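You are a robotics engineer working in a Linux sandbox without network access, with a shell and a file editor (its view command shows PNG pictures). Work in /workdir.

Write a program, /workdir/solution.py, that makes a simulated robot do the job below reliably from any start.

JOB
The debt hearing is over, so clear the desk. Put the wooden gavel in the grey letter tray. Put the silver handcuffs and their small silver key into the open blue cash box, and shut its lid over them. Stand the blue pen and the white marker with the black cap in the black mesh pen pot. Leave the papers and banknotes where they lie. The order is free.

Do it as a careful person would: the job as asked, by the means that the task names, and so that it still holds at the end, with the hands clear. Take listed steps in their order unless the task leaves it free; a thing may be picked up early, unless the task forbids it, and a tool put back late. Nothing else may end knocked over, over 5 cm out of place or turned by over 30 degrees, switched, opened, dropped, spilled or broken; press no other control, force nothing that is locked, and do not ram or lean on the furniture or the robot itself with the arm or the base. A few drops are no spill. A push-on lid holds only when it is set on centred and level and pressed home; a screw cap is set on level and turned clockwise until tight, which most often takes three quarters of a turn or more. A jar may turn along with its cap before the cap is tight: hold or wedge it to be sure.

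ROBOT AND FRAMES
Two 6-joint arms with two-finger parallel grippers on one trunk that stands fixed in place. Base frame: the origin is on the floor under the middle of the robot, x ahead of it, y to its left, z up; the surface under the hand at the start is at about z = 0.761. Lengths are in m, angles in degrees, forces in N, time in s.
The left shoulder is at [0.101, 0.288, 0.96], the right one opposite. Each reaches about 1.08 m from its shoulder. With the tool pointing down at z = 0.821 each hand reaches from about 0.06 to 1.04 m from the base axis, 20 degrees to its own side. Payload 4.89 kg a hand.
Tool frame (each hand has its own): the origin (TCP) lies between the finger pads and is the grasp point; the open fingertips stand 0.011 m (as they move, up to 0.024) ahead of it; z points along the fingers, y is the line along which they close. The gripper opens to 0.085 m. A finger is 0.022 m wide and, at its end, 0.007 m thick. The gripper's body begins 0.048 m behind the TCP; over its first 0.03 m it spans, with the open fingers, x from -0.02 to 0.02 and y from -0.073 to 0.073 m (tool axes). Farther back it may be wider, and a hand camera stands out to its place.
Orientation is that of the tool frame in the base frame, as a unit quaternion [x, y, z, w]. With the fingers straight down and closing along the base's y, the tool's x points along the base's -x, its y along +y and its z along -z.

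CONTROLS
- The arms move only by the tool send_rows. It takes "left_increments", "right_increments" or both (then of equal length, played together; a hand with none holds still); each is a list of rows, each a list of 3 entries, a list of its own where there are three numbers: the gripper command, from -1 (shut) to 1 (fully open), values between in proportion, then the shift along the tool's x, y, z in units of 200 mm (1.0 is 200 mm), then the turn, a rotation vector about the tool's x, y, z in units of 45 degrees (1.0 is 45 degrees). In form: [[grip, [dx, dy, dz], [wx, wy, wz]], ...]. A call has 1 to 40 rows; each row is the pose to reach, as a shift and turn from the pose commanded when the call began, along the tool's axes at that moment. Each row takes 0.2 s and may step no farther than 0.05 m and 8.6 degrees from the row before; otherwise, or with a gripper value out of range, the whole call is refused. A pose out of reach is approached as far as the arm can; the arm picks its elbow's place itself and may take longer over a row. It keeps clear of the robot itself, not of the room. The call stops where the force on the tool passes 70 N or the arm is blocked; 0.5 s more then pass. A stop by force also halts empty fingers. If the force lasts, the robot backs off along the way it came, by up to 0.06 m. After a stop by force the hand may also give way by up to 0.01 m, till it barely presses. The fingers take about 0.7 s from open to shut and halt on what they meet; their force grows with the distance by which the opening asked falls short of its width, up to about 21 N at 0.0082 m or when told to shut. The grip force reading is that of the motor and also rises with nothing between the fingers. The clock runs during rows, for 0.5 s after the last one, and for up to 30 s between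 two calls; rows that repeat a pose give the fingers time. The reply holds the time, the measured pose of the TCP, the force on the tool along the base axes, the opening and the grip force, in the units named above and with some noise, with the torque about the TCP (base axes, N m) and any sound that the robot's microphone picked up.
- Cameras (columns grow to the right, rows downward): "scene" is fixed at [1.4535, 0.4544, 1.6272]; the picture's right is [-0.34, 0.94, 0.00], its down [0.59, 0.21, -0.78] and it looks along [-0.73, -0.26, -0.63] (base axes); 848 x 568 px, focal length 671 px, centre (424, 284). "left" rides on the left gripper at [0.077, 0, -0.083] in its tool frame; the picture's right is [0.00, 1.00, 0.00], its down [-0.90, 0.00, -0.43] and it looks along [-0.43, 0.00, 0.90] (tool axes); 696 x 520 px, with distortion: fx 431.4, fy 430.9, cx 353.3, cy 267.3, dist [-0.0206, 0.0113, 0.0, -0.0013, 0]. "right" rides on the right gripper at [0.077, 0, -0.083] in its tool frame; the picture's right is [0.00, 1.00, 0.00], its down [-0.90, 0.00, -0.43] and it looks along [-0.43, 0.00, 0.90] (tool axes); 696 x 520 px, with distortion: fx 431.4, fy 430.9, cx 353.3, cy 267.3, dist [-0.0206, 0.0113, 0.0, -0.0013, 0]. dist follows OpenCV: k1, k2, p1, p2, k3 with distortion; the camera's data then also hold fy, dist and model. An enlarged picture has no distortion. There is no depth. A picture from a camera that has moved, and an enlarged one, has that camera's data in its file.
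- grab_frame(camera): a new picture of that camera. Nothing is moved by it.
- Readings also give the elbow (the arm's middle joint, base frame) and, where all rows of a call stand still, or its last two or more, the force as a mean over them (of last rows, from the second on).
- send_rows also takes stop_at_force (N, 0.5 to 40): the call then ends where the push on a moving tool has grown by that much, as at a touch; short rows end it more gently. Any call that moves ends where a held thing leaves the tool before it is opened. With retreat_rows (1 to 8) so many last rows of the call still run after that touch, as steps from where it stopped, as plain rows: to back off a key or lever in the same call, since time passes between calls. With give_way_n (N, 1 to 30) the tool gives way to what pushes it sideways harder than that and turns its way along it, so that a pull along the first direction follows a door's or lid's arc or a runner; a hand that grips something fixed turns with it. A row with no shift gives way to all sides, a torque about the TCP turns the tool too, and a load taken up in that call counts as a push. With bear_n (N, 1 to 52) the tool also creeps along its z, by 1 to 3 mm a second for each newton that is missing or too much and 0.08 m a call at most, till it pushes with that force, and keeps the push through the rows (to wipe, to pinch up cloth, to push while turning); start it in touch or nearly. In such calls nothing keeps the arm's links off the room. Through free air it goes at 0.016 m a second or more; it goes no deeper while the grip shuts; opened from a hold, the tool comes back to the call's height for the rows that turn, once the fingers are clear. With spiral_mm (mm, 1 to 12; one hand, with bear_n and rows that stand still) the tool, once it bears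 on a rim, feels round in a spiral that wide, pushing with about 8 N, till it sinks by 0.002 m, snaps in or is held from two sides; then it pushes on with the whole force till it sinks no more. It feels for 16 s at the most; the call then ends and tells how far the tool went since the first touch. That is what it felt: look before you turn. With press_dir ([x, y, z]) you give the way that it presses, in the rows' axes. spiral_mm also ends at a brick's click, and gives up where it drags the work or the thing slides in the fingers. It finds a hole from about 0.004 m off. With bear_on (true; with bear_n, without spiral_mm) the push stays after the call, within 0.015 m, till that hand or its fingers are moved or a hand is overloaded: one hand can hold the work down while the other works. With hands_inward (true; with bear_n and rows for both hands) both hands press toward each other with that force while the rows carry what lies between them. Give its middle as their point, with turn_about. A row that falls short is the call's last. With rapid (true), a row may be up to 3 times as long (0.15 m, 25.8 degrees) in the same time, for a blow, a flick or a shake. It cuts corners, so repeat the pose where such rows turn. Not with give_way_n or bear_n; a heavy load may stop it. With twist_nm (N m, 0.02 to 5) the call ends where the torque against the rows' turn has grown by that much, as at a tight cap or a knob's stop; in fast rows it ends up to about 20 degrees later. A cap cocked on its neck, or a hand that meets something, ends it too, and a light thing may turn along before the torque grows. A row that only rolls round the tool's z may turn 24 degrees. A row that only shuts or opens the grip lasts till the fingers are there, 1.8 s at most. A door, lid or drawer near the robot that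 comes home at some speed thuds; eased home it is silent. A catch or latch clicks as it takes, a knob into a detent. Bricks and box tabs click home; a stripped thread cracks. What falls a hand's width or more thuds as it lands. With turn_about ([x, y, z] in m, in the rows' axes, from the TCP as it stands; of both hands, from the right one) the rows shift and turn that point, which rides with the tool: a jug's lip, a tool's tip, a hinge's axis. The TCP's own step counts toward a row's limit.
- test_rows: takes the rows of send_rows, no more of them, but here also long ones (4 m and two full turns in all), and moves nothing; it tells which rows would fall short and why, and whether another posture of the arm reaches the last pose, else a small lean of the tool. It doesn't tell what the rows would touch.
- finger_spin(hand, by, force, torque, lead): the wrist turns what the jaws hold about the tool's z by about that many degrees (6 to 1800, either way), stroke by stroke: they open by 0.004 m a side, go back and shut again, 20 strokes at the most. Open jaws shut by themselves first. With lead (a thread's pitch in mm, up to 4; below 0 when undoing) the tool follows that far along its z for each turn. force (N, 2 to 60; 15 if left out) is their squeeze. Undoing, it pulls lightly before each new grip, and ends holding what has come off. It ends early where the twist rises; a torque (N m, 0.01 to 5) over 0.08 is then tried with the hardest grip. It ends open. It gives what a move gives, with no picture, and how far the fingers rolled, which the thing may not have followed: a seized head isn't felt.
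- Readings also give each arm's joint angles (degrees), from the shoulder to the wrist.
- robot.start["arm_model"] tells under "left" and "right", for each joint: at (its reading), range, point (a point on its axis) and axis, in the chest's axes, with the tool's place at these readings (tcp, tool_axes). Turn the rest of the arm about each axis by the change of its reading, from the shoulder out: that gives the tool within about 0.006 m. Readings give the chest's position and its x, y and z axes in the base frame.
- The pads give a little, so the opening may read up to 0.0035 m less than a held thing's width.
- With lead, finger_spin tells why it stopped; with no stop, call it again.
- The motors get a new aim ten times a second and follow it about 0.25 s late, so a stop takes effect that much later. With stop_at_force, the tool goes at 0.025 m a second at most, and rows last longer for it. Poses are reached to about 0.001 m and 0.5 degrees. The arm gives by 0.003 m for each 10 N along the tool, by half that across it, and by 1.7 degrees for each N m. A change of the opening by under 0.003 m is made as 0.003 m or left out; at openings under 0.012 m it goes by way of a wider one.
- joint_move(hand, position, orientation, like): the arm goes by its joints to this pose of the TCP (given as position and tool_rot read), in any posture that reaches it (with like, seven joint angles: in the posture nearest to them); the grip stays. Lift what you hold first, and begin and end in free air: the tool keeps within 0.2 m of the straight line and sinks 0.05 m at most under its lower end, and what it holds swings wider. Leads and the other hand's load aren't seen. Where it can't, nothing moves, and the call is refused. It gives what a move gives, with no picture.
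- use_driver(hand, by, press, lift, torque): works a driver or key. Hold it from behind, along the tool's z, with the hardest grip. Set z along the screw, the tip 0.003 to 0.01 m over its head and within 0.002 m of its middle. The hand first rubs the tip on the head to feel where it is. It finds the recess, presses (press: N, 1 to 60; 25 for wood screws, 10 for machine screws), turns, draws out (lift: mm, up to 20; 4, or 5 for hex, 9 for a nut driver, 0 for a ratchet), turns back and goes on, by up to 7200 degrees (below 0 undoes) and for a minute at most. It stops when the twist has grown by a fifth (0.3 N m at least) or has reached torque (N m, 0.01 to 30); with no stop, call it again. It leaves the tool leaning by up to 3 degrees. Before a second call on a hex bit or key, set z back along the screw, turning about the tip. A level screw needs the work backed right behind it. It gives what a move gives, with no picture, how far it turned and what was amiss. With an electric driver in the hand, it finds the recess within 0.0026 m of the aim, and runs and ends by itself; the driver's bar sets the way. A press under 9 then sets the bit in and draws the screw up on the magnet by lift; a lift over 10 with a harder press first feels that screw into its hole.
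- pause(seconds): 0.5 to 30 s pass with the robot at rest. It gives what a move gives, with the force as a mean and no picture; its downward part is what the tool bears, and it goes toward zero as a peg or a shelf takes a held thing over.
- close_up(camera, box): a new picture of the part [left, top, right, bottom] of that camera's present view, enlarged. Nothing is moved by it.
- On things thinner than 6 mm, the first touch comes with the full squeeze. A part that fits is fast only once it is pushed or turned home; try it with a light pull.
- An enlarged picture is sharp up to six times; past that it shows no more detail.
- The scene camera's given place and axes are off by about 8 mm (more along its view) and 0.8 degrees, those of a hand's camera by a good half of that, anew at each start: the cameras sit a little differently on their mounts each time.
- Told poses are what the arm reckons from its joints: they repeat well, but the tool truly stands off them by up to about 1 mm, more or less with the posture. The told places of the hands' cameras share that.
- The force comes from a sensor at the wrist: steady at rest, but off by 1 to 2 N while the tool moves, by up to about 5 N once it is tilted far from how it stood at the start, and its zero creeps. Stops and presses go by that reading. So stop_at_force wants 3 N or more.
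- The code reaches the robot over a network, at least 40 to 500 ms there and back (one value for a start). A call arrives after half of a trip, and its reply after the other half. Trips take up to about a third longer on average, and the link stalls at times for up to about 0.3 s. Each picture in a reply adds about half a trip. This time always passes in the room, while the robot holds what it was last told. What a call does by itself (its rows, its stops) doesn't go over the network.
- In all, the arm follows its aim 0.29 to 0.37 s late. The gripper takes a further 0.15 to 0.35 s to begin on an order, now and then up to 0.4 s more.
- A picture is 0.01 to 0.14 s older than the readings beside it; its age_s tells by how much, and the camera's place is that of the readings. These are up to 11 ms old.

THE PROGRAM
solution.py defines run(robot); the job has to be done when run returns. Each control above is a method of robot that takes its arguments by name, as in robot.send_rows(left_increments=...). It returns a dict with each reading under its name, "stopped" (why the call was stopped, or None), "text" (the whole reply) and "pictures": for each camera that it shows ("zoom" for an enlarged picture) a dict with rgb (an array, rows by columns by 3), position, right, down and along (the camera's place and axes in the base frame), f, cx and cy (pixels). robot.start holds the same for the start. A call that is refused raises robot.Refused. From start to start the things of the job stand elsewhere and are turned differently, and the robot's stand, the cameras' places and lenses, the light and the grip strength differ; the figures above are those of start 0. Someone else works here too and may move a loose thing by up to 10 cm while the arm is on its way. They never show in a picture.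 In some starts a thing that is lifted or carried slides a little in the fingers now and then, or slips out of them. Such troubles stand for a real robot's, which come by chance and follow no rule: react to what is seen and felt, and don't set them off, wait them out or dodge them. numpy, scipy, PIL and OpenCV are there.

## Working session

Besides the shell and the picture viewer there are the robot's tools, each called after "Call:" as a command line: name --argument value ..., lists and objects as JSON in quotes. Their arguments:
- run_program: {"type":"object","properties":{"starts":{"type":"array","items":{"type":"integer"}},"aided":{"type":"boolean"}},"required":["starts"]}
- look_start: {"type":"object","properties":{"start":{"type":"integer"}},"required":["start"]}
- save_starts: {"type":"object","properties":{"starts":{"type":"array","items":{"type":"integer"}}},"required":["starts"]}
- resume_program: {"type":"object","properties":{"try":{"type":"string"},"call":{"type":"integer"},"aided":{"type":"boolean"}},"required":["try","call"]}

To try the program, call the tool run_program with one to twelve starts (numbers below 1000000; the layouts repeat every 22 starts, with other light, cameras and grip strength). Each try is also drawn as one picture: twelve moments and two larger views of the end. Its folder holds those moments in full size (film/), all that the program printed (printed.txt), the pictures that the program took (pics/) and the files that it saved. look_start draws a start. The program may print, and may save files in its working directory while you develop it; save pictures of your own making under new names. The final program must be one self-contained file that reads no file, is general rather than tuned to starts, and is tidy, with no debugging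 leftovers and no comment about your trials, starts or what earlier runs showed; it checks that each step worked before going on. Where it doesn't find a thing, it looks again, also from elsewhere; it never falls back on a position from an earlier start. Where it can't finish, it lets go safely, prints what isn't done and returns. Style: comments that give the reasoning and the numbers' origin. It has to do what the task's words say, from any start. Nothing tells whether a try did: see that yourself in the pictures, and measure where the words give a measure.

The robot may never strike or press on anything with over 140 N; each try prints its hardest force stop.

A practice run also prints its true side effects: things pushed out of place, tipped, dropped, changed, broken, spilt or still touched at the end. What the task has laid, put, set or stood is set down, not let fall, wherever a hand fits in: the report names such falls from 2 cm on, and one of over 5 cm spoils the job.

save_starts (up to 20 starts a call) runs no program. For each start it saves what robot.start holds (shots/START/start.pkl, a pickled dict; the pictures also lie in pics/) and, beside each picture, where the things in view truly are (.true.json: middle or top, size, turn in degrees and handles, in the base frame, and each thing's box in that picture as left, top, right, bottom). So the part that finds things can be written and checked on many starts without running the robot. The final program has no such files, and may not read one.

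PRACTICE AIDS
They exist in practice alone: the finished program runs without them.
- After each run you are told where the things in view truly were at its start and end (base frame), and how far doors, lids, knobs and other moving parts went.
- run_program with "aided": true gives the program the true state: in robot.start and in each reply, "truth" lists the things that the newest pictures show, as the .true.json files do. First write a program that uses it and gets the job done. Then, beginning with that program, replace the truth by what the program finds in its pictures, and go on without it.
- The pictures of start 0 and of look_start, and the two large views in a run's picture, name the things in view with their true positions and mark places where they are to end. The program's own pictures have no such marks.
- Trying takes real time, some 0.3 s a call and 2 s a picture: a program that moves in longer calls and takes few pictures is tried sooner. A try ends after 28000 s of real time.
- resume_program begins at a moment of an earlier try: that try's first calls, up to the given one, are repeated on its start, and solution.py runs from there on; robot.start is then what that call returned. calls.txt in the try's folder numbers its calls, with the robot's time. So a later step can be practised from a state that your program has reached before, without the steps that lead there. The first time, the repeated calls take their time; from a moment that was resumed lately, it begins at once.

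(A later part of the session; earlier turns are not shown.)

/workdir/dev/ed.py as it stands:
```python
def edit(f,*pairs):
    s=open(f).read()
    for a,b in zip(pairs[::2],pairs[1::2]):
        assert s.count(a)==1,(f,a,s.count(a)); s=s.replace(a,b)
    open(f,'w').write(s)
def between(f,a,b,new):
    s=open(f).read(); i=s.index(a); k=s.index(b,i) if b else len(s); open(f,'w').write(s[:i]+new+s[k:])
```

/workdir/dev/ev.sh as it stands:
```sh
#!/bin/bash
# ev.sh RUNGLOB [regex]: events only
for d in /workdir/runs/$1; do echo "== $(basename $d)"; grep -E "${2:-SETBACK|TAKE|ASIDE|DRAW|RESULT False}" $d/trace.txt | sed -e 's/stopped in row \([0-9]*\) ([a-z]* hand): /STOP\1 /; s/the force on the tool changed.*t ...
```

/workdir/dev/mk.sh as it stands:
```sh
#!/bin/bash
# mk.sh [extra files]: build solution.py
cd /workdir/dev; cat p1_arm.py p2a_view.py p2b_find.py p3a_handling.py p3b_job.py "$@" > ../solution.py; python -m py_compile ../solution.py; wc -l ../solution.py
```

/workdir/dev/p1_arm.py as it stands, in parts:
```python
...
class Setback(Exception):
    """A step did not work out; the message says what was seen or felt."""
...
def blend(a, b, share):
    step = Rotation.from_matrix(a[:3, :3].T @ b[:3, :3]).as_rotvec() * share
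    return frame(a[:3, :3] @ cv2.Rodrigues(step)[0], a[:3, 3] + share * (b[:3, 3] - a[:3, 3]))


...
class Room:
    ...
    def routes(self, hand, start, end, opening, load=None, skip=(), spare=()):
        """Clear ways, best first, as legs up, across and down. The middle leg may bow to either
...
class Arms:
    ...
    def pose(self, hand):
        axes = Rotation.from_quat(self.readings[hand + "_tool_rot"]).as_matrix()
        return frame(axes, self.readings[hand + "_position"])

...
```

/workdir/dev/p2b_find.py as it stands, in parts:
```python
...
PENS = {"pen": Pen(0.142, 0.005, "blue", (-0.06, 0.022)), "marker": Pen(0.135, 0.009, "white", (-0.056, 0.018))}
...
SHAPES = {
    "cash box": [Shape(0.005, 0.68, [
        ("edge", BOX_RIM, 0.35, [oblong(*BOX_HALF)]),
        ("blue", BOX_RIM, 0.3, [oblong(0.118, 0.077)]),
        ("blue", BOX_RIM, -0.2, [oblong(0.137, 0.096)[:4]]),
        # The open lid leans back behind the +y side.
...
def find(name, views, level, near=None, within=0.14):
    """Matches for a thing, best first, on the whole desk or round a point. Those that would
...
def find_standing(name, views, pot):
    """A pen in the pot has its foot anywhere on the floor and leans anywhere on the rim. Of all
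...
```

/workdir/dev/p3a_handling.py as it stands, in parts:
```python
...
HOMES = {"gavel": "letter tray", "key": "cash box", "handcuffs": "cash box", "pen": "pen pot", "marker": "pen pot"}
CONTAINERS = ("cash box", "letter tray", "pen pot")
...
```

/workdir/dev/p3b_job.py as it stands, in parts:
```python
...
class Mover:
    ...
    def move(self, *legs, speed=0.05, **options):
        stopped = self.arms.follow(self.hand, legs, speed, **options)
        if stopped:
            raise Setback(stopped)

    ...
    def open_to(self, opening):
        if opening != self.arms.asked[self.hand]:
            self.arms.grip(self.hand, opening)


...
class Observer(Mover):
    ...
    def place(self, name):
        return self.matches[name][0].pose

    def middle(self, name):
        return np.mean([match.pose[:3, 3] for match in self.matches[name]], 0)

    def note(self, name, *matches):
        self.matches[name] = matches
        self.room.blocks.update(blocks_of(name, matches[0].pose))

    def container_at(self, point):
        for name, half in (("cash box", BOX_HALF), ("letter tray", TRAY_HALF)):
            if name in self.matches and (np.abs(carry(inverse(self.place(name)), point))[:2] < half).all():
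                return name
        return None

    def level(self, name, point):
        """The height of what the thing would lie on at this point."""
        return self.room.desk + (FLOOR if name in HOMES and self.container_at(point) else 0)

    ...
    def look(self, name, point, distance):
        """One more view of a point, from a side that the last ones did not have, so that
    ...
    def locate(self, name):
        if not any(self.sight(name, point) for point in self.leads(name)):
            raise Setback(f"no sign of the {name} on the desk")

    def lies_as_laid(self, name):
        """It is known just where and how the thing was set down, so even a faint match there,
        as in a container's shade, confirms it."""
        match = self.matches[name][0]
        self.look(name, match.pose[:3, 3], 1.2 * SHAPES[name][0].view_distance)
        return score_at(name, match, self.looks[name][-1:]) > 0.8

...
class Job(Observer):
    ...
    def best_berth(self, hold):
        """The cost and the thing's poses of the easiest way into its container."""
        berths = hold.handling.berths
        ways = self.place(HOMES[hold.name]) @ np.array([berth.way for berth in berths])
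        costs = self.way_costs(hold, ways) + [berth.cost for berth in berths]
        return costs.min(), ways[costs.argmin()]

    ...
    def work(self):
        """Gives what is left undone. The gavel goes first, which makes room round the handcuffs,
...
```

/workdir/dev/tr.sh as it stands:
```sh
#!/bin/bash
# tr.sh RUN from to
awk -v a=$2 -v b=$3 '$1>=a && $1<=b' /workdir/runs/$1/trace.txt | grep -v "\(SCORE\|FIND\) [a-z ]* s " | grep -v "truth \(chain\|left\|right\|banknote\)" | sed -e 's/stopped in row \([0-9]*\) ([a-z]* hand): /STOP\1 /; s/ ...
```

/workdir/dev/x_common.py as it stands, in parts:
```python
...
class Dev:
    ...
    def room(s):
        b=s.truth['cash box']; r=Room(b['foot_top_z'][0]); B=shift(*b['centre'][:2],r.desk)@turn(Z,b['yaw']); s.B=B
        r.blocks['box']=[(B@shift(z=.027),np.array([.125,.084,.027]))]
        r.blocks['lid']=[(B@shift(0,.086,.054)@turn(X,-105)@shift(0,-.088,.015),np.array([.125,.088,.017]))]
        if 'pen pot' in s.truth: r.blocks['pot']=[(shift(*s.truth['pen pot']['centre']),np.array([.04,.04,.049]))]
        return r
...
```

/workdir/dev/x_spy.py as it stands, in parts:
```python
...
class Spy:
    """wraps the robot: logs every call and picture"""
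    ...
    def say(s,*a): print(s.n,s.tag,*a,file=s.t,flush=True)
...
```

```bash
cd /workdir/dev && python - <<'E'
from ed import *
between('p3b_job.py','    def lies_as_laid(self, name):','        try:\n            self.locate(name)','''    def lies_as_laid(self, name):
        """It is known just where the thing was set down, so even a faint match there confirms
        it, as in a container's shade. Of the handcuffs either cuff will do."""
        point = self.middle(name)
        for _ in range(4):
            self.look(name, point, 1.2 * SHAPES[name][0].view_distance)
            matches = find(name, self.looks[name][-1:], self.level(name, point), point,
                           0.09 if name == "handcuffs" else 0.015)
            if any(match.score > 0.8 and self.container_at(match.pose[:3, 3]) for match in matches):
                return True
        return False

    def stands_in_pot(self, name):
        """A pen that was last seen far from the pot is not in it. One that is may happen to
        point at the camera, so there are several looks."""
        self.locate("pen pot")
        point = self.middle("pen pot")
        for _ in range(3 if np.linalg.norm(self.middle(name) - point) < 0.2 else 0):
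            self.look("pen pot", point, SHAPES["pen pot"][0].view_distance)
            match = find_standing(name, self.looks["pen pot"][-3:], self.place("pen pot"))
            if match.score >= 1:
                self.note(name, match)
                return True
        return False

    def is_home(self, name):
        """Look for a thing, wherever it is, and tell whether it is in its container."""
        if self.stands_in_pot(name) if name in PENS else name in self.laid and self.lies_as_laid(name):
            return True
''')
E
sed -n '/def is_home/,/def moved_containers/p' p3b_job.py; ./tr.sh 019_start1010 118 128; ./tr.sh 019_start1020 178 200 | head -30
```

```text
    def is_home(self, name):
        """Look for a thing, wherever it is, and tell whether it is in its container."""
        if self.stands_in_pot(name) if name in PENS else name in self.laid and self.lies_as_laid(name):
            return True
        try:
            self.locate(name)
        except Setback:
            if name not in self.laid:
                raise
            return True  # it was felt to rest in its container, and it is nowhere else
        if name == "handcuffs" and name not in self.laid and len(self.matches[name]) < 2:
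            return False  # after a slip, the cuff that does not show may hang outside the wall
        ends = [carry(match.pose, HANDLING[name][match.form].load[end, :3])
                for match in self.matches[name] for end in (0, -1)]
        return all(self.container_at(point) == HOMES[name] for point in ends)

    def moved_containers(self):
119 key SCORE key l 1.26
120 key l t250 [0.4324 -0.0804 0.8263] w 0.02 F [0.6 0.4 0.6]   
121 key l t252 [0.4324 -0.0803 0.7956] w 0.02 F [-0.1 1.0 0.3] 4.0  
122 key l t254 [0.4327 -0.0807 0.7897] w 0.02 F [-0.2 1.3 1.4] 4.0 STOP6 touch 
123 key l t255 [0.4327 -0.0808 0.7897] w 0.02 F [-0.4 1.4 1.1]   
124 key l t257 [0.4326 -0.0808 0.7898] w 0.0036 F [-0.3 1.0 1.3]   
125 key l t259 [0.4324 -0.0808 0.8356] w 0.0036 F [-0.1 0.3 -0.3]   
125 key   truth handcuff key [0.429 -0.081 0.811] 180.0 3 
127 key l t264 [0.6966 0.0859 0.8574] w 0.0 F [-0.3 0.9 0.4]  STOP20 the held thing left the tool 
127 key   truth handcuff key [0.673 -0.012 0.765] 102.0 2 
127 key SETBACK STOP20 the held thing left the tool clear_away/put/go/move
128 key l t266 [0.6965 0.0862 0.9175] w 0.0 F [0.1 0.7 0.5]   
178 marker r t348 [0.7972 -0.4295 0.8199] w 0.032 F [-0.9 1.0 -0.6]   
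179 marker r t350 [0.7969 -0.4278 0.7906] w 0.032 F [-0.3 1.6 0.0] 4.0  
180 marker r t352 [0.7971 -0.4277 0.784] w 0.032 F [-0.3 0.9 0.6] 4.0 STOP6 touch 
181 marker r t353 [0.7969 -0.4277 0.7851] w 0.032 F [-0.5 0.7 -0.5]   
182 marker r t354 [0.797 -0.4277 0.785] w 0.0201 F [-0.4 1.1 -0.4]   
183 marker r t356 [0.7969 -0.4277 0.785] w 0.0201 F [-0.3 1.0 -0.4]   
184 marker r t358 [0.7968 -0.4276 0.7853] w 0.0201 F [-0.2 1.4 0.3]   
185 marker r t359 [0.7975 -0.4289 0.8305] w 0.0201 F [-0.2 1.4 -1.6]   
185 marker   truth marker pen [0.756 -0.433 0.813] 5.0 2 
187 marker r t362 [0.7971 -0.4295 0.926] w 0.0 F [-0.6 1.2 -1.0]  STOP6 the held thing left the tool 
187 marker   truth marker pen [0.802 -0.424 0.768] 4.0 36 
187 marker SETBACK STOP6 the held thing left the tool clear_away/put/go/move
188 marker r t364 [0.7975 -0.4295 0.9855] w 0.0 F [0.0 1.2 -1.3]   
190 marker r t368 [0.4063 0.0504 1.0152] w 0.0 F [0.6 0.3 -1.7]   
193 marker r t371 [0.4622 0.0026 0.9412] w 0.0 F [0.0 1.1 -0.5]   
194 marker FIND pen pot r 2 (0.434 -0.079 y112 s1.58 f0) (0.434 -0.079 y-73 s1.58 f0) true [0.434 -0.08 0.807] 36.0 0.1s
194 marker STANDING marker (0.444 -0.060 y112 s0.22 f0) [0.802 -0.424 0.768]
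196 marker r t376 [0.8163 -0.3863 0.9041] w 0.0 F [0.3 1.5 -0.6]   
199 marker r t379 [0.8231 -0.3192 0.9497] w 0.0 F [-0.1 0.4 -1.2]   
199 marker   truth binder clip [0.913 -0.477 0.767] 15.0 0 
200 marker FIND marker r 2 (0.799 -0.425 y5 s1.30 f0) (0.761 -0.427 y-176 s0.94 f0) true [0.802 -0.424 0.768] 4.0 0.2s
200 marker TAKE marker right (0.799 -0.425 y5 s1.30 f0) lean 15 [-0.037  0.     0.027] z 0.7849
```

```bash
cd /workdir/dev && python - <<'E'
from ed import *
between('p3b_job.py','    def stands_in_pot(self, name):','        if name == "handcuffs" and name not in self.laid','''    def stands_in_pot(self, name):
        """A pen in the pot may happen to point at the camera, so there are several looks."""
        for _ in range(3):
            self.look("pen pot", self.middle("pen pot"), SHAPES["pen pot"][0].view_distance)
            match = find_standing(name, self.looks["pen pot"][-3:], self.place("pen pot"))
            if match.score >= 1:
                self.note(name, match)
                return True
        return False

    def is_home(self, name):
        """Look for a thing, wherever it is, and tell whether it is in its container."""
        if name in PENS:
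            self.locate("pen pot")
            nearby = name in self.matches and np.linalg.norm(self.middle(name) - self.middle("pen pot")) < 0.2
            if nearby and self.stands_in_pot(name):
                return True
        elif name in self.laid and self.lies_as_laid(name):
            return True
        try:
            self.locate(name)
        except Setback:  # it is nowhere else, so it is enough that it was felt to rest in its container
            if name in self.laid or name in PENS and self.stands_in_pot(name):
                return True
            raise
''')
E
cat > x9.py <<'E'

# test harness: lets go of each thing once on its way, to exercise the recovery
class Dropper(Logged):
    def put(s,h):
        if h.name in s.todo and np.isfinite(s.best_berth(h)[0]):
            s.todo.remove(h.name); way=s.best_berth(h)[1]
            spare={"lid",*CONTAINERS}-{HOMES[h.name]}|{"cash box"}
            path=list(np.concatenate(s.room.routes(s.hand,s.tool,way[0]@h.in_hand,s.opening,s.load,(),spare)[0]))
            if h.name=='key': path.append(blend(path[-1],way[1]@h.in_hand,s.rng.uniform(.35,.68)))
            elif h.name in PENS:
                d=s.rng.uniform(.04,.13); far=[i for i,p in enumerate(path) if np.linalg.norm((p-path[-1])[:2,3])>d]; path=path[:far[-1]+1]
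            else: path=path[:int(len(path)*s.rng.uniform(.3,1))+1]
            s.move(path,speed=.12); s.robot.say('DROP'); s.open_to(s.opening+.012); s.open_to(0)
            raise Setback('test drop')
        return super().put(h)
def print(*a,**k):
    if k or a[0]=='undone': builtins.print(*a,**k)
def run(robot):
    global SPY
    SPY=Spy(robot); j=Dropper(SPY); j.rng=np.random.default_rng(int(robot.start['pictures']['left']['rgb'].sum()))
    j.todo=['key','marker','pen',['gavel','handcuffs'][j.rng.integers(2)]]
    undone=j.work()
    print('undone',undone,'t',SPY.last['time_s'],'calls',SPY.n)
E
./mk.sh x_spy.py x9.py
```

```text
1820 ../solution.py
```

Call:
run_program --starts '[1015,1019,1021,1022,1024,1027,1029,1031]' --aided true

```text
start 1015: the program ran to its end; ended at 880 s after 421 calls; force stops 0; side effects: desk pen was dropped, not set down; handcuffs was dropped, not set down; picture: runs/020_start1015/film.png
truly, at the start (base frame, m): gavel middle [0.973, -0.026, 0.776], turned -107.0 degrees; tray top [0.517, -0.478, 0.755], turned -173.0 degrees; handcuffs middle [0.854, 0.042, 0.756], turned -84.0 degrees; cash box middle [0.429, 0.237, 0.778], turned -48.0 degrees; handcuff key middle [0.341, -0.079, 0.753], turned 83.0 degrees; cash box lid middle [0.525, 0.325, 0.886], turned to 105.0 degrees (shut 0.0, open 105.0); pen middle [0.847, -0.357, 0.756], turned -145.0 degrees; pen pot middle [0.343, -0.179, 0.8], turned 119.0 degrees; marker pen middle [0.808, -0.282, 0.761], turned -172.0 degrees
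truly, at the end (base frame, m): gavel middle [0.519, -0.473, 0.779], turned 67.0 degrees; tray top [0.517, -0.478, 0.756], turned -173.0 degrees; cash box middle [0.429, 0.237, 0.778], turned -48.0 degrees; cash box lid middle [0.427, 0.236, 0.828], turned to -0.0 degrees (shut 0.0, open 105.0); pen middle [0.347, -0.182, 0.823], turned -34.0 degrees; pen pot middle [0.345, -0.181, 0.8], turned 118.0 degrees; marker pen middle [0.357, -0.192, 0.821], turned -21.0 degrees
truly, parts that move: cash box lid turns from 0 (shut) to 105 (open) degrees: 105 at the start, -0 to 105 on the way, -0 at the end; left cuff bow turns from 0 (shut) to 110 (open) degrees: 0 at the start, 0 to 0 on the way, 0 at the end; left release lever slides from 0 (shut) to 3 (open) mm: -0 at the start, -0 to -0 on the way, -0 at the end; chain link turns from 0 (shut) to 100 (open) degrees: 1.8 at the start, 1.8 to 1.9 on the way, 1.9 at the end; chain link turns from 0 (shut) to 100 (open) degrees: -2 at the start, -2 to -2 on the way, -2 at the end; chain link turns from 0 (shut) to 100 (open) degrees: 2.7 at the start, 2.7 to 2.7 on the way, 2.7 at the end; right cuff turns from 0 (shut) to 180 (open) degrees: -1 at the start, -256.2 to -1 on the way, -201.3 at the end; right cuff bow turns from 0 (shut) to 110 (open) degrees: 0 at the start, -2 to 0 on the way, -1.9 at the end
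undone [] t 879.6 calls 421

start 1019: the program ran to its end; ended at 1864 s after 1035 calls; force stops 0; side effects: none; picture: runs/020_start1019/film.png
truly, at the start (base frame, m): gavel middle [0.98, -0.083, 0.779], turned -118.0 degrees; tray top [0.547, -0.488, 0.759], turned 172.0 degrees; handcuffs middle [0.876, 0.006, 0.76], turned -95.0 degrees; cash box middle [0.555, 0.35, 0.782], turned 85.0 degrees; cash box lid middle [0.426, 0.361, 0.889], turned to 105.0 degrees (shut 0.0, open 105.0); pen middle [0.766, -0.389, 0.76], turned -33.0 degrees; pen pot middle [0.478, -0.012, 0.804], turned 160.0 degrees; marker pen middle [0.778, -0.289, 0.764], turned 154.0 degrees
truly, at the end (base frame, m): gavel middle [0.542, -0.492, 0.783], turned -125.0 degrees; tray top [0.547, -0.488, 0.759], turned 172.0 degrees; cash box middle [0.555, 0.35, 0.782], turned 85.0 degrees; cash box lid middle [0.558, 0.35, 0.832], turned to -0.0 degrees (shut 0.0, open 105.0); pen middle [0.487, -0.019, 0.82], turned 20.0 degrees; pen pot middle [0.478, -0.012, 0.804], turned 160.0 degrees; marker pen middle [0.482, -0.005, 0.82], turned -161.0 degrees
truly, parts that move: cash box lid turns from 0 (shut) to 105 (open) degrees: 105 at the start, -0 to 105 on the way, -0 at the end; left release lever slides from 0 (shut) to 3 (open) mm: -0 at the start, -0 to -0 on the way, -0 at the end; chain link turns from 0 (shut) to 100 (open) degrees: 1.8 at the start, 1.8 to 1.8 on the way, 1.8 at the end; chain swivel turns from 0 (shut) to 100 (open) degrees: 2.2 at the start, -1.6 to 2.2 on the way, -1.6 at the end; chain link turns from 0 (shut) to 100 (open) degrees: -2 at the start, -2 to -2 on the way, -2 at the end; chain link turns from 0 (shut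) to 100 (open) degrees: 2.7 at the start, 2.7 to 2.7 on the way, 2.7 at the end; right cuff turns from 0 (shut) to 180 (open) degrees: -1 at the start, -1 to 10.7 on the way, 10.6 at the end; right cuff bow turns from 0 (shut) to 110 (open) degrees: 0 at the start, 0 to 0 on the way, -0 at the end
undone [] t 1864.3 calls 1035

start 1021: the program ran to its end; ended at 2682 s after 1216 calls; force stops 0; side effects: handcuffs was dropped, not set down; desk marker was dropped, not set down; handcuffs was let fall 28 cm into its place; picture: runs/020_start1021/film.png
truly, at the start (base frame, m): gavel middle [0.945, -0.164, 0.785], turned -116.0 degrees; tray top [0.373, -0.51, 0.765], turned 9.0 degrees; handcuffs middle [0.84, -0.077, 0.765], turned -94.0 degrees; cash box middle [0.478, 0.042, 0.787], turned -128.0 degrees; handcuff key middle [0.279, 0.007, 0.763], turned -162.0 degrees; cash box lid middle [0.581, -0.037, 0.895], turned to 105.0 degrees (shut 0.0, open 105.0); pen middle [0.737, -0.474, 0.766], turned -32.0 degrees; pen pot middle [0.487, -0.221, 0.81], turned 7.0 degrees; marker pen middle [0.716, -0.412, 0.77], turned 6.0 degrees
truly, at the end (base frame, m): gavel middle [0.377, -0.508, 0.789], turned 73.0 degrees; tray top [0.373, -0.51, 0.765], turned 9.0 degrees; handcuffs middle [0.561, -0.145, 0.765], turned 160.0 degrees; cash box middle [0.478, 0.042, 0.787], turned -128.0 degrees; handcuff key middle [0.455, 0.059, 0.767], turned -38.0 degrees; cash box lid middle [0.581, -0.037, 0.895], turned to 105.0 degrees (shut 0.0, open 105.0); pen middle [0.441, -0.255, 0.825], turned -80.0 degrees; pen pot middle [0.456, -0.258, 0.81], turned 8.0 degrees; marker pen middle [0.457, -0.263, 0.826], turned -48.0 degrees
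truly, parts that move: cash box lid turns from 0 (shut) to 105 (open) degrees: 105 at the start, 105 to 105 on the way, 105 at the end; chain link turns from 0 (shut) to 100 (open) degrees: 2.7 at the start, 2.7 to 2.7 on the way, 2.7 at the end; chain swivel turns from 0 (shut) to 180 (open) degrees: -5.5 at the start, -5.5 to -5.5 on the way, -5.5 at the end; chain link turns from 0 (shut) to 100 (open) degrees: -2 at the start, -2 to -2 on the way, -2 at the end; chain link turns from 0 (shut) to 100 (open) degrees: 1.8 at the start, 1.8 to 1.9 on the way, 1.9 at the end; right release lever slides from 0 (shut) to 3 (open) mm: -0 at the start, -0 to -0 on the way, -0 at the end; chain swivel turns from 0 (shut) to 100 (open) degrees: 2.2 at the start, 2.2 to 2.2 on the way, 2.2 at the end; right cuff turns from 0 (shut) to 180 (open) degrees: -1 at the start, -255.5 to -0.8 on the way, -255.5 at the end
undone ['the handcuffs could not be seen in the cash box', 'the cash box is not shut'] t 2681.3 calls 1216

start 1022: the program ran to its end; ended at 947 s after 507 calls; force stops 0; side effects: none; picture: runs/020_start1022/film.png
truly, at the start (base frame, m): gavel middle [0.931, -0.057, 0.787], turned -117.0 degrees; tray top [0.426, -0.524, 0.767], turned 105.0 degrees; handcuffs middle [0.826, 0.031, 0.767], turned -94.0 degrees; cash box middle [0.513, 0.44, 0.789], turned -121.0 degrees; handcuff key middle [0.35, -0.096, 0.764], turned -152.0 degrees; cash box lid middle [0.625, 0.374, 0.897], turned to 105.0 degrees (shut 0.0, open 105.0); pen middle [0.723, -0.366, 0.768], turned -32.0 degrees; pen pot middle [0.431, 0.001, 0.812], turned 38.0 degrees; marker pen middle [0.725, -0.274, 0.772], turned -168.0 degrees
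truly, at the end (base frame, m): gavel middle [0.43, -0.52, 0.79], turned 43.0 degrees; tray top [0.426, -0.524, 0.767], turned 105.0 degrees; cash box middle [0.513, 0.44, 0.789], turned -121.0 degrees; cash box lid middle [0.511, 0.441, 0.839], turned to -0.0 degrees (shut 0.0, open 105.0); pen middle [0.44, -0.007, 0.825], turned -10.0 degrees; pen pot middle [0.435, 0.001, 0.812], turned 37.0 degrees; marker pen middle [0.452, 0.007, 0.832], turned -171.0 degrees
truly, parts that move: cash box lid turns from 0 (shut) to 105 (open) degrees: 105 at the start, -0 to 105 on the way, -0 at the end; left release lever slides from 0 (shut) to 3 (open) mm: -0 at the start, -0 to -0 on the way, -0 at the end; chain swivel turns from 0 (shut) to 100 (open) degrees: 2.2 at the start, -27.1 to 89.7 on the way, 88.9 at the end; chain link turns from 0 (shut) to 100 (open) degrees: 1.8 at the start, -37.7 to 2.7 on the way, -37.7 at the end; right cuff turns from 0 (shut) to 180 (open) degrees: -1 at the start, -1 to 523.8 on the way, 523.8 at the end; right cuff bow turns from 0 (shut) to 110 (open) degrees: 0 at the start, -0.1 to 0 on the way, 0 at the end; left cuff bow turns from 0 (shut) to 110 (open) degrees: 0 at the start, -3.9 to 0 on the way, -3.9 at the end; chain link turns from 0 (shut) to 100 (open) degrees: 1.8 at the start, 1.8 to 1.8 on the way, 1.8 at the end
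undone [] t 946.6 calls 507

start 1024: the program ran to its end; ended at 2489 s after 1348 calls; force stops 0; side effects: gavel was dropped, not set down; gavel was let fall 11 cm into its place; picture: runs/020_start1024/film.png
truly, at the start (base frame, m): gavel middle [0.996, -0.125, 0.784], turned -114.0 degrees; tray top [0.483, -0.586, 0.764], turned 144.0 degrees; handcuffs middle [0.886, -0.043, 0.764], turned -91.0 degrees; cash box middle [0.566, 0.367, 0.786], turned -105.0 degrees; handcuff key middle [0.524, 0.102, 0.762], turned -28.0 degrees; cash box lid middle [0.691, 0.333, 0.894], turned to 105.0 degrees (shut 0.0, open 105.0); pen middle [0.793, -0.459, 0.765], turned -18.0 degrees; pen pot middle [0.575, -0.164, 0.809], turned -89.0 degrees; marker pen middle [0.87, -0.325, 0.769], turned 3.0 degrees; highlighter middle [0.822, 0.206, 0.768], turned -16.0 degrees
truly, at the end (base frame, m): gavel middle [0.649, -0.524, 0.826], turned -6.0 degrees; tray top [0.483, -0.586, 0.764], turned 144.0 degrees; handcuffs middle [0.563, 0.395, 0.768], turned 82.0 degrees; cash box middle [0.566, 0.367, 0.786], turned -105.0 degrees; handcuff key middle [0.53, 0.305, 0.766], turned -105.0 degrees; cash box lid middle [0.564, 0.368, 0.836], turned to -0.0 degrees (shut 0.0, open 105.0); pen middle [0.572, -0.176, 0.823], turned 48.0 degrees; pen pot middle [0.57, -0.167, 0.809], turned -94.0 degrees; marker pen middle [0.556, -0.174, 0.83], turned 24.0 degrees
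truly, parts that move: cash box lid turns from 0 (shut) to 105 (open) degrees: 105 at the start, -0 to 105 on the way, -0 at the end; chain link turns from 0 (shut) to 100 (open) degrees: -2 at the start, -2 to -2 on the way, -2 at the end; chain link turns from 0 (shut) to 100 (open) degrees: 1.8 at the start, 1.8 to 1.8 on the way, 1.8 at the end; chain link turns from 0 (shut) to 100 (open) degrees: 2.7 at the start, 2.7 to 2.7 on the way, 2.7 at the end; chain swivel turns from 0 (shut) to 100 (open) degrees: 2.2 at the start, 2.2 to 2.2 on the way, 2.2 at the end; chain swivel turns from 0 (shut) to 180 (open) degrees: -5.5 at the start, -5.5 to -5.5 on the way, -5.5 at the end; right release lever slides from 0 (shut) to 3 (open) mm: -0 at the start, -0 to -0 on the way, -0 at the end; chain swivel turns from 0 (shut) to 180 (open) degrees: -5.5 at the start, -41 to 232.8 on the way, 232.8 at the end
undone ['the gavel could not be seen in the letter tray'] t 2489.1 calls 1348

start 1027: the program ran to its end; ended at 657 s after 381 calls; force stops 0; side effects: gavel was dropped, not set down; gavel was let fall 8 cm into its place; picture: runs/020_start1027/film.png
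truly, at the start (base frame, m): gavel middle [0.97, -0.215, 0.782], turned -119.0 degrees; tray top [0.313, -0.591, 0.762], turned -10.0 degrees; handcuffs middle [0.868, -0.124, 0.763], turned -96.0 degrees; cash box middle [0.461, 0.074, 0.785], turned 156.0 degrees; handcuff key middle [0.631, -0.221, 0.76], turned 54.0 degrees; cash box lid middle [0.407, -0.044, 0.892], turned to 105.0 degrees (shut 0.0, open 105.0); pen middle [0.647, -0.72, 0.763], turned -95.0 degrees; pen pot middle [0.467, -0.287, 0.807], turned 168.0 degrees; marker pen middle [0.698, -0.506, 0.767], turned 156.0 degrees
truly, at the end (base frame, m): gavel middle [0.341, -0.627, 0.789], turned -97.0 degrees; cash box middle [0.461, 0.074, 0.785], turned 156.0 degrees; handcuff key middle [0.474, 0.102, 0.764], turned 67.0 degrees; cash box lid middle [0.462, 0.076, 0.835], turned to -0.0 degrees (shut 0.0, open 105.0); pen middle [0.478, -0.279, 0.823], turned 101.0 degrees; pen pot middle [0.467, -0.288, 0.807], turned 168.0 degrees; marker pen middle [0.465, -0.293, 0.824], turned 81.0 degrees
truly, parts that move: cash box lid turns from 0 (shut) to 105 (open) degrees: 105 at the start, -0 to 105 on the way, -0 at the end; chain swivel turns from 0 (shut) to 180 (open) degrees: -5.5 at the start, -5.5 to -5.5 on the way, -5.5 at the end; chain link turns from 0 (shut) to 100 (open) degrees: 2.7 at the start, 2.7 to 2.8 on the way, 2.8 at the end; chain link turns from 0 (shut) to 100 (open) degrees: -2 at the start, -2 to -2 on the way, -2 at the end; chain link turns from 0 (shut) to 100 (open) degrees: 1.8 at the start, 1.8 to 1.9 on the way, 1.9 at the end; left cuff bow turns from 0 (shut) to 110 (open) degrees: 0 at the start, 0 to 0 on the way, 0 at the end; right release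 lever slides from 0 (shut) to 3 (open) mm: -0 at the start, -0 to -0 on the way, -0 at the end; chain swivel turns from 0 (shut) to 100 (open) degrees: 2.2 at the start, 2.2 to 2.2 on the way, 2.2 at the end
undone [] t 657.3 calls 381

start 1029: the program ran to its end; ended at 1221 s after 658 calls; force stops 0; side effects: gavel was dropped, not set down; desk pen was dropped, not set down; desk marker was dropped, not set down; handcuff key was let fall 4 cm into its place; picture: runs/020_start1029/film.png
truly, at the start (base frame, m): gavel middle [0.93, -0.062, 0.776], turned -116.0 degrees; tray top [0.428, -0.479, 0.756], turned 12.0 degrees; handcuffs middle [0.824, 0.024, 0.756], turned -93.0 degrees; cash box middle [0.486, 0.437, 0.778], turned -151.0 degrees; handcuff key middle [0.261, 0.118, 0.753], turned -143.0 degrees; cash box lid middle [0.549, 0.324, 0.886], turned to 105.0 degrees (shut 0.0, open 105.0); pen middle [0.833, -0.4, 0.757], turned -4.0 degrees; pen pot middle [0.448, -0.035, 0.801], turned 147.0 degrees; marker pen middle [0.717, -0.29, 0.761], turned -176.0 degrees
truly, at the end (base frame, m): gavel middle [0.429, -0.479, 0.773], turned 74.0 degrees; tray top [0.428, -0.479, 0.756], turned 12.0 degrees; cash box middle [0.486, 0.437, 0.778], turned -151.0 degrees; cash box lid middle [0.549, 0.324, 0.886], turned to 105.0 degrees (shut 0.0, open 105.0); pen middle [0.453, -0.029, 0.814], turned 86.0 degrees; pen pot middle [0.454, -0.036, 0.801], turned 147.0 degrees; marker pen middle [0.474, -0.034, 0.822], turned 166.0 degrees
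truly, parts that move: cash box lid turns from 0 (shut) to 105 (open) degrees: 105 at the start, 105 to 105 on the way, 105 at the end; left release lever slides from 0 (shut) to 3 (open) mm: -0 at the start, -0 to -0 on the way, -0 at the end; chain swivel turns from 0 (shut) to 100 (open) degrees: 2.2 at the start, -22.8 to 2.2 on the way, -22.8 at the end; chain link turns from 0 (shut) to 100 (open) degrees: 1.8 at the start, 1.8 to 1.8 on the way, 1.8 at the end; chain link turns from 0 (shut) to 100 (open) degrees: -2 at the start, -2 to -2 on the way, -2 at the end; right cuff turns from 0 (shut) to 180 (open) degrees: -1 at the start, -1 to -1 on the way, -1 at the end; right cuff bow turns from 0 (shut) to 110 (open) degrees: 0 at the start, 0 to 0 on the way, 0 at the end; chain link turns from 0 (shut) to 100 (open) degrees: 2.7 at the start, 2.7 to 2.7 on the way, 2.7 at the end
undone ['the key could not be seen in the cash box', 'the cash box is not shut'] t 1220.4 calls 658

start 1031: the program ran to its end; ended at 3038 s after 1688 calls; force stops 0; side effects: none; picture: runs/020_start1031/film.png
truly, at the start (base frame, m): gavel middle [0.944, 0.059, 0.78], turned -112.0 degrees; tray top [0.434, -0.283, 0.76], turned -64.0 degrees; handcuffs middle [0.831, 0.138, 0.761], turned -89.0 degrees; cash box middle [0.491, 0.268, 0.783], turned -51.0 degrees; cash box lid middle [0.592, 0.35, 0.89], turned to 105.0 degrees (shut 0.0, open 105.0); pen middle [0.8, -0.3, 0.761], turned 7.0 degrees; pen pot middle [0.332, 0.037, 0.805], turned -8.0 degrees; marker pen middle [0.736, -0.248, 0.765], turned 9.0 degrees; highlighter middle [0.76, 0.384, 0.765], turned -14.0 degrees; calculator middle [0.808, 0.495, 0.766], turned -97.0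 degrees; banknote middle [0.829, 0.213, 0.758], its own corners [[0.808, 0.295, 0.756], [0.785, 0.141, 0.757], [0.851, 0.132, 0.758], [0.873, 0.286, 0.759]], 100% lying open; banknote middle [0.844, 0.225, 0.759], its own corners [[0.844, 0.309, 0.756], [0.783, 0.166, 0.757], [0.843, 0.14, 0.759], [0.905, 0.283, 0.757]], 100% lying open; banknote middle [0.84, 0.218, 0.758], its own corners [[0.829, 0.301, 0.757], [0.788, 0.151, 0.757], [0.852, 0.134, 0.759], [0.892, 0.284, 0.758]], 100% lying open; usb stick middle [0.91, 0.407, 0.761], turned -49.0 degrees; banknote middle [0.843, 0.21, 0.758], its own corners [[0.816, 0.29, 0.756], [0.805, 0.134, 0.757], [0.871, 0.129, 0.758], [0.882, 0.285, 0.758]], 100% lying open; banknote middle [0.857, 0.214, 0.758], its own corners [[0.83, 0.294, 0.757], [0.818, 0.138, 0.757], [0.884, 0.134, 0.758], [0.895, 0.289, 0.757]], 100% lying open
truly, at the end (base frame, m): gavel middle [0.438, -0.283, 0.777], turned -124.0 degrees; tray top [0.434, -0.283, 0.76], turned -64.0 degrees; cash box middle [0.491, 0.268, 0.783], turned -51.0 degrees; cash box lid middle [0.489, 0.267, 0.833], turned to -0.0 degrees (shut 0.0, open 105.0); pen pot middle [0.332, 0.036, 0.805], turned -8.0 degrees; marker pen middle [0.538, 0.134, 0.766], turned 28.0 degrees
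truly, parts that move: cash box lid turns from 0 (shut) to 105 (open) degrees: 105 at the start, -0 to 105 on the way, -0 at the end; chain swivel turns from 0 (shut) to 180 (open) degrees: -5.5 at the start, -12.4 to 16.4 on the way, 10.9 at the end; chain link turns from 0 (shut) to 100 (open) degrees: 2.7 at the start, 0.9 to 2.7 on the way, 0.9 at the end; chain link turns from 0 (shut) to 100 (open) degrees: -2 at the start, -2 to -2 on the way, -2 at the end; chain link turns from 0 (shut) to 100 (open) degrees: 1.8 at the start, 1.8 to 1.9 on the way, 1.9 at the end; left cuff bow turns from 0 (shut) to 110 (open) degrees: 0 at the start, 0 to 0 on the way, -0 at the end; right cuff turns from 0 (shut) to 180 (open) degrees: -1 at the start, -106.3 to -1 on the way, -23.9 at the end; chain swivel turns from 0 (shut) to 180 (open) degrees: -5.5 at the start, -5.5 to -5.5 on the way, -5.5 at the end
undone ['the marker could not be seen in the pen pot', 'the pen could not be seen in the pen pot'] t 3037.5 calls 1688
```

```bash
cd /workdir/dev; ./ev.sh '020*' 'SETBACK|ASIDE|DRAW|RESULT False|TAKE' 118 | grep -v "test drop" | sed 's/clear_away.//; s/TAKE [a-z]* /TAKE /; s/ z 0.*//' | awk '{k=$0; sub(/^[0-9]+ /,"",k); if(k==p){c++} else {if(c) print "   x" c; c=0; print}; p=k}'
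```

```text
== 020_start1015
44 gavel TAKE right (0.976 -0.023 y-107 s1.14 f0) lean 37 [-0.066 -0.006  0.041]
71 key TAKE right (0.341 -0.079 y82 s1.45 f0) lean 22 [-0.004 -0.     0.027]
111 key TAKE right (0.333 0.166 y29 s1.34 f0) lean 24 [-0.01   0.     0.027]
143 handcuffs TAKE left (0.857 0.049 y-121 s1.22 f2) lean 0 [-0.    -0.022  0.024]
169 handcuffs TAKE right (0.599 -0.040 y-151 s1.32 f3) lean 0 [-0.     0.022  0.024]
232 marker TAKE right (0.811 -0.284 y-171 s1.35 f0) lean 15 [ 0.037 -0.     0.027]
273 marker TAKE left (0.404 -0.215 y-90 s1.30 f0) lean 28 [ 0.043 -0.     0.027]
323 pen TAKE right (0.852 -0.356 y-146 s1.33 f0) lean 28 [ 0.047 -0.     0.027]
333 pen SETBACK the fingers stand 0.0000 m apart so they do not hold it properly take/take/check_held
349 pen TAKE right (0.835 -0.288 y-146 s1.38 f0) lean 42 [ 0.053 -0.     0.026]
389 pen TAKE left (0.445 -0.039 y63 s1.08 f0) lean 28 [ 0.047 -0.     0.027]
== 020_start1019
44 gavel TAKE right (0.981 -0.079 y-117 s1.15 f0) lean 42 [-0.063 -0.003  0.041]
220 gavel SETBACK no sign of the gavel on the desk is_home/locate
   x1
346 gavel DRAW
495 gavel SETBACK no sign of the gavel on the desk is_home/locate
   x2
729 gavel TAKE right (0.621 -0.453 y47 s1.02 f0) lean 10 [-0.069  0.     0.044]
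756 key TAKE left (0.305 0.045 y-107 s1.40 f0) lean 22 [-0.004  0.     0.027]
780 key TAKE left (0.673 0.354 y-147 s1.40 f0) lean 24 [-0.01  -0.     0.027]
813 handcuffs TAKE left (0.879 0.013 y-129 s1.33 f2) lean 0 [-0.    -0.022  0.024]
876 marker TAKE right (0.780 -0.290 y153 s1.30 f0) lean 28 [-0.043 -0.     0.027]
917 marker TAKE left (0.630 0.038 y-155 s1.30 f0) lean 28 [-0.043 -0.     0.027]
965 pen TAKE right (0.764 -0.385 y-33 s1.35 f0) lean 28 [ 0.047 -0.     0.027]
1004 pen TAKE right (0.604 -0.080 y-5 s1.31 f0) lean 42 [ 0.053 -0.     0.026]
== 020_start1021
44 gavel TAKE right (0.947 -0.163 y-117 s1.08 f0) lean 29 [-0.066 -0.003  0.042]
71 key TAKE right (0.280 0.009 y-160 s1.24 f0) lean 22 [-0.004 -0.     0.027]
158 key TAKE right (0.396 0.126 y-50 s1.22 f0) lean 24 [-0.01  -0.     0.027]
164 key SETBACK things are no longer where they were seen take/take
172 key TAKE right (0.394 0.127 y-45 s1.35 f0) lean 24 [-0.01   0.     0.027]
200 handcuffs TAKE right (0.855 -0.178 y-173 s1.25 f0) lean 0 [ 0.011 -0.024  0.024]
345 handcuffs SETBACK no sign of the handcuffs on the desk is_home/locate
   x8
1023 handcuffs RESULT False
1035 marker TAKE right (0.714 -0.410 y7 s1.24 f0) lean 28 [ 0.043 -0.     0.027]
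1039 marker SETBACK things are no longer where they were seen take/take
1059 marker TAKE right (0.715 -0.412 y8 s1.14 f0) lean 42 [ 0.05  -0.     0.026]
1100 marker TAKE right (0.627 -0.297 y-40 s1.08 f0) lean 42 [ 0.05  -0.     0.026]
1143 pen TAKE right (0.736 -0.469 y-33 s1.24 f0) lean 28 [-0.047  0.     0.027]
1185 pen TAKE right (0.674 -0.186 y-177 s1.31 f0) lean 42 [-0.053 -0.     0.026]
== 020_start1022
44 gavel TAKE right (0.934 -0.054 y-117 s1.14 f0) lean 29 [-0.066 -0.003  0.042]
71 key TAKE left (0.350 -0.096 y-151 s1.40 f0) lean 22 [-0.004 -0.     0.027]
158 key DRAW
   x1
183 key TAKE left (0.405 0.276 y108 s1.32 f0) lean 24 [-0.01  -0.     0.027]
218 handcuffs TAKE left (0.830 0.038 y-130 s1.33 f2) lean 0 [-0.    -0.022  0.024]
241 handcuffs TAKE left (0.401 0.215 y-158 s1.35 f3) lean 0 [-0.     0.022  0.024]
248 handcuffs SETBACK the fingers did not come down on the desk beside it take/take
256 handcuffs TAKE left (0.461 0.185 y-159 s1.50 f0) lean 0 [ 0.002 -0.028  0.024]
263 handcuffs SETBACK the fingers did not come down on the desk beside it take/take
271 handcuffs TAKE left (0.402 0.215 y-159 s1.13 f3) lean 0 [0.011 0.017 0.024]
327 marker TAKE right (0.727 -0.275 y-169 s1.41 f0) lean 28 [-0.043 -0.     0.027]
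339 marker SETBACK the fingers stand 0.0000 m apart so they do not hold it properly take/take/check_held
355 marker TAKE right (0.677 -0.292 y-168 s1.29 f0) lean 28 [-0.043 -0.     0.027]
396 marker TAKE right (0.576 -0.149 y139 s1.17 f0) lean 28 [-0.043 -0.     0.027]
438 pen TAKE right (0.723 -0.363 y-33 s1.35 f0) lean 28 [ 0.047 -0.     0.027]
477 pen TAKE right (0.608 -0.125 y-0 s1.32 f0) lean 28 [ 0.047 -0.     0.027]
== 020_start1024
44 gavel TAKE right (0.999 -0.122 y-114 s1.13 f0) lean 42 [-0.063 -0.003  0.041]
200 gavel SETBACK no sign of the gavel on the desk is_home/locate
   x7
1062 gavel DRAW
1067 gavel RESULT False
1073 key TAKE left (0.526 0.102 y-28 s1.39 f0) lean 22 [-0.004  0.     0.027]
1096 key TAKE left (0.522 0.214 y111 s1.40 f0) lean 24 [-0.01  -0.     0.027]
1129 handcuffs TAKE right (0.891 -0.036 y-127 s1.27 f2) lean 0 [-0.    -0.022  0.024]
1142 handcuffs SETBACK STOP33 the held thing left the tool put/put/go/move
1148 handcuffs TAKE left (0.586 0.046 y-145 s1.09 f1) lean 0 [0.002 0.028 0.024]
1208 marker TAKE right (0.871 -0.325 y3 s1.34 f0) lean 28 [-0.043  0.     0.027]
1222 marker SETBACK STOP15 the held thing left the tool put/move
1247 marker TAKE right (0.768 -0.272 y14 s1.29 f0) lean 28 [-0.043  0.     0.027]
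1289 pen TAKE right (0.794 -0.460 y-18 s1.26 f0) lean 28 [-0.047  0.     0.027]
1301 pen SETBACK STOP6 the held thing left the tool put/move
1317 pen TAKE right (0.777 -0.455 y-18 s1.27 f0) lean 28 [-0.047  0.     0.027]
== 020_start1027
44 gavel TAKE right (0.973 -0.210 y-118 s1.10 f0) lean 40 [-0.063  0.     0.041]
66 gavel TAKE right (0.335 -0.668 y83 s1.14 f0) lean 20 [-0.038 -0.     0.039]
74 gavel SETBACK the fingers stand 0.0195 m apart so they do not hold it properly take/take/check_held
89 key TAKE right (0.630 -0.220 y55 s1.44 f0) lean 22 [-0.004  0.     0.027]
101 key SETBACK STOP23 the held thing left the tool put/move
113 key TAKE left (0.611 0.243 y-74 s1.39 f0) lean 22 [-0.004  0.     0.027]
126 key SETBACK STOP29 the held thing left the tool put/put/go/move
137 key TAKE left (0.598 0.255 y-176 s1.31 f0) lean 22 [-0.004 -0.     0.027]
172 handcuffs TAKE right (0.879 -0.224 y-177 s1.32 f0) lean 0 [ 0.002 -0.028  0.024]
233 marker TAKE right (0.699 -0.507 y155 s1.34 f0) lean 28 [ 0.043 -0.     0.027]
247 marker SETBACK STOP18 the held thing left the tool put/move
269 marker TAKE right (0.505 -0.382 y168 s1.15 f0) lean 28 [-0.043 -0.     0.027]
311 pen TAKE right (0.650 -0.721 y-97 s1.09 f0) lean 42 [ 0.053 -0.     0.026]
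351 pen TAKE right (0.635 -0.201 y51 s1.26 f0) lean 42 [ 0.053 -0.     0.026]
== 020_start1029
44 gavel TAKE right (0.932 -0.059 y-116 s1.14 f0) lean 29 [-0.066 -0.003  0.042]
82 gavel TAKE right (0.637 -0.316 y138 s1.01 f1) lean 10 [-0.068 -0.     0.038]
88 gavel SETBACK things are no longer where they were seen take/take
221 gavel SETBACK no sign of the gavel on the desk is_home/locate
309 gavel TAKE right (0.636 -0.314 y138 s1.02 f1) lean 17 [-0.068 -0.004  0.037]
335 key TAKE left (0.261 0.118 y-143 s1.42 f0) lean 24 [-0.01  -0.     0.027]
358 key DRAW
358 key SETBACK neither hand can get at it draw_clear/draw_clear/cheapest
365 key DRAW
365 key SETBACK neither hand can get at it draw_clear/draw_clear/cheapest
372 key DRAW
372 key SETBACK neither hand can get at it draw_clear/draw_clear/cheapest
380 key DRAW
380 key SETBACK neither hand can get at it draw_clear/draw_clear/cheapest
387 key DRAW
387 key SETBACK neither hand can get at it draw_clear/draw_clear/cheapest
395 key DRAW
395 key SETBACK neither hand can get at it draw_clear/draw_clear/cheapest
402 key DRAW
402 key SETBACK neither hand can get at it draw_clear/draw_clear/cheapest
410 key DRAW
410 key SETBACK neither hand can get at it draw_clear/draw_clear/cheapest
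417 key DRAW
417 key SETBACK neither hand can get at it draw_clear/draw_clear/cheapest
418 key RESULT False
430 handcuffs TAKE left (0.827 0.032 y-129 s1.31 f2) lean 0 [-0.    -0.022  0.024]
469 marker TAKE right (0.718 -0.290 y-177 s1.32 f0) lean 28 [-0.043 -0.     0.027]
510 marker TAKE right (0.612 -0.056 y-175 s1.26 f0) lean 28 [-0.043 -0.     0.027]
553 pen TAKE right (0.835 -0.398 y-5 s1.26 f0) lean 28 [-0.047  0.     0.027]
591 pen TAKE left (0.482 -0.187 y56 s1.33 f0) lean 42 [ 0.053 -0.     0.026]
599 pen SETBACK things are no longer where they were seen take/take
623 pen TAKE left (0.485 -0.186 y56 s1.33 f0) lean 15 [ 0.041 -0.     0.027]
== 020_start1031
44 gavel TAKE left (0.945 0.061 y-112 s1.17 f0) lean 14 [-0.034 -0.003  0.04 ]
192 gavel SETBACK no sign of the gavel on the desk is_home/locate
281 gavel TAKE right (0.654 -0.359 y92 s1.02 f0) lean 0 [-0.034 -0.     0.04 ]
286 gavel SETBACK things are no longer where they were seen take/take
374 gavel DRAW
389 gavel TAKE right (0.652 -0.281 y90 s1.17 f0) lean 30 [-0.069 -0.006  0.042]
394 gavel SETBACK things are no longer where they were seen take/take
421 gavel TAKE right (0.652 -0.245 y-89 s1.01 f1) lean 17 [-0.068  0.004  0.037]
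447 key TAKE right (0.245 0.057 y149 s1.23 f0) lean 22 [-0.004 -0.     0.027]
459 key SETBACK STOP10 the held thing left the tool put/move
469 key TAKE right (0.243 0.104 y178 s1.32 f0) lean 22 [-0.004 -0.     0.027]
481 key SETBACK STOP5 the held thing left the tool take/take/move
488 key TAKE right (0.245 0.088 y-157 s1.38 f0) lean 22 [-0.004 -0.     0.027]
502 key SETBACK STOP28 the held thing left the tool put/put/set_down/set_down/feel
520 handcuffs TAKE left (0.853 0.040 y-170 s1.22 f0) lean 0 [ 0.002 -0.028  0.024]
579 marker TAKE right (0.735 -0.248 y9 s1.33 f0) lean 28 [ 0.043 -0.     0.027]
620 marker DRAW
   x3
680 marker SETBACK neither hand can get at it draw_clear/draw_clear/cheapest
693 marker DRAW
693 marker SETBACK neither hand can get at it draw_clear/draw_clear/cheapest
706 marker DRAW
706 marker SETBACK neither hand can get at it draw_clear/draw_clear/cheapest
719 marker DRAW
719 marker SETBACK neither hand can get at it draw_clear/draw_clear/cheapest
731 marker DRAW
731 marker SETBACK neither hand can get at it draw_clear/draw_clear/cheapest
744 marker DRAW
744 marker SETBACK neither hand can get at it draw_clear/draw_clear/cheapest
744 marker RESULT False
759 pen TAKE right (0.797 -0.298 y5 s1.30 f0) lean 15 [ 0.041 -0.     0.027]
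891 pen SETBACK no sign of the pen on the desk is_home/locate
   x3
1350 pen DRAW
1350 pen SETBACK neither hand can get at it draw_clear/draw_clear/cheapest
1369 pen DRAW
1369 pen SETBACK neither hand can get at it draw_clear/draw_clear/cheapest
1477 pen SETBACK no sign of the pen on the desk is_home/locate
   x2
1685 pen RESULT False
```

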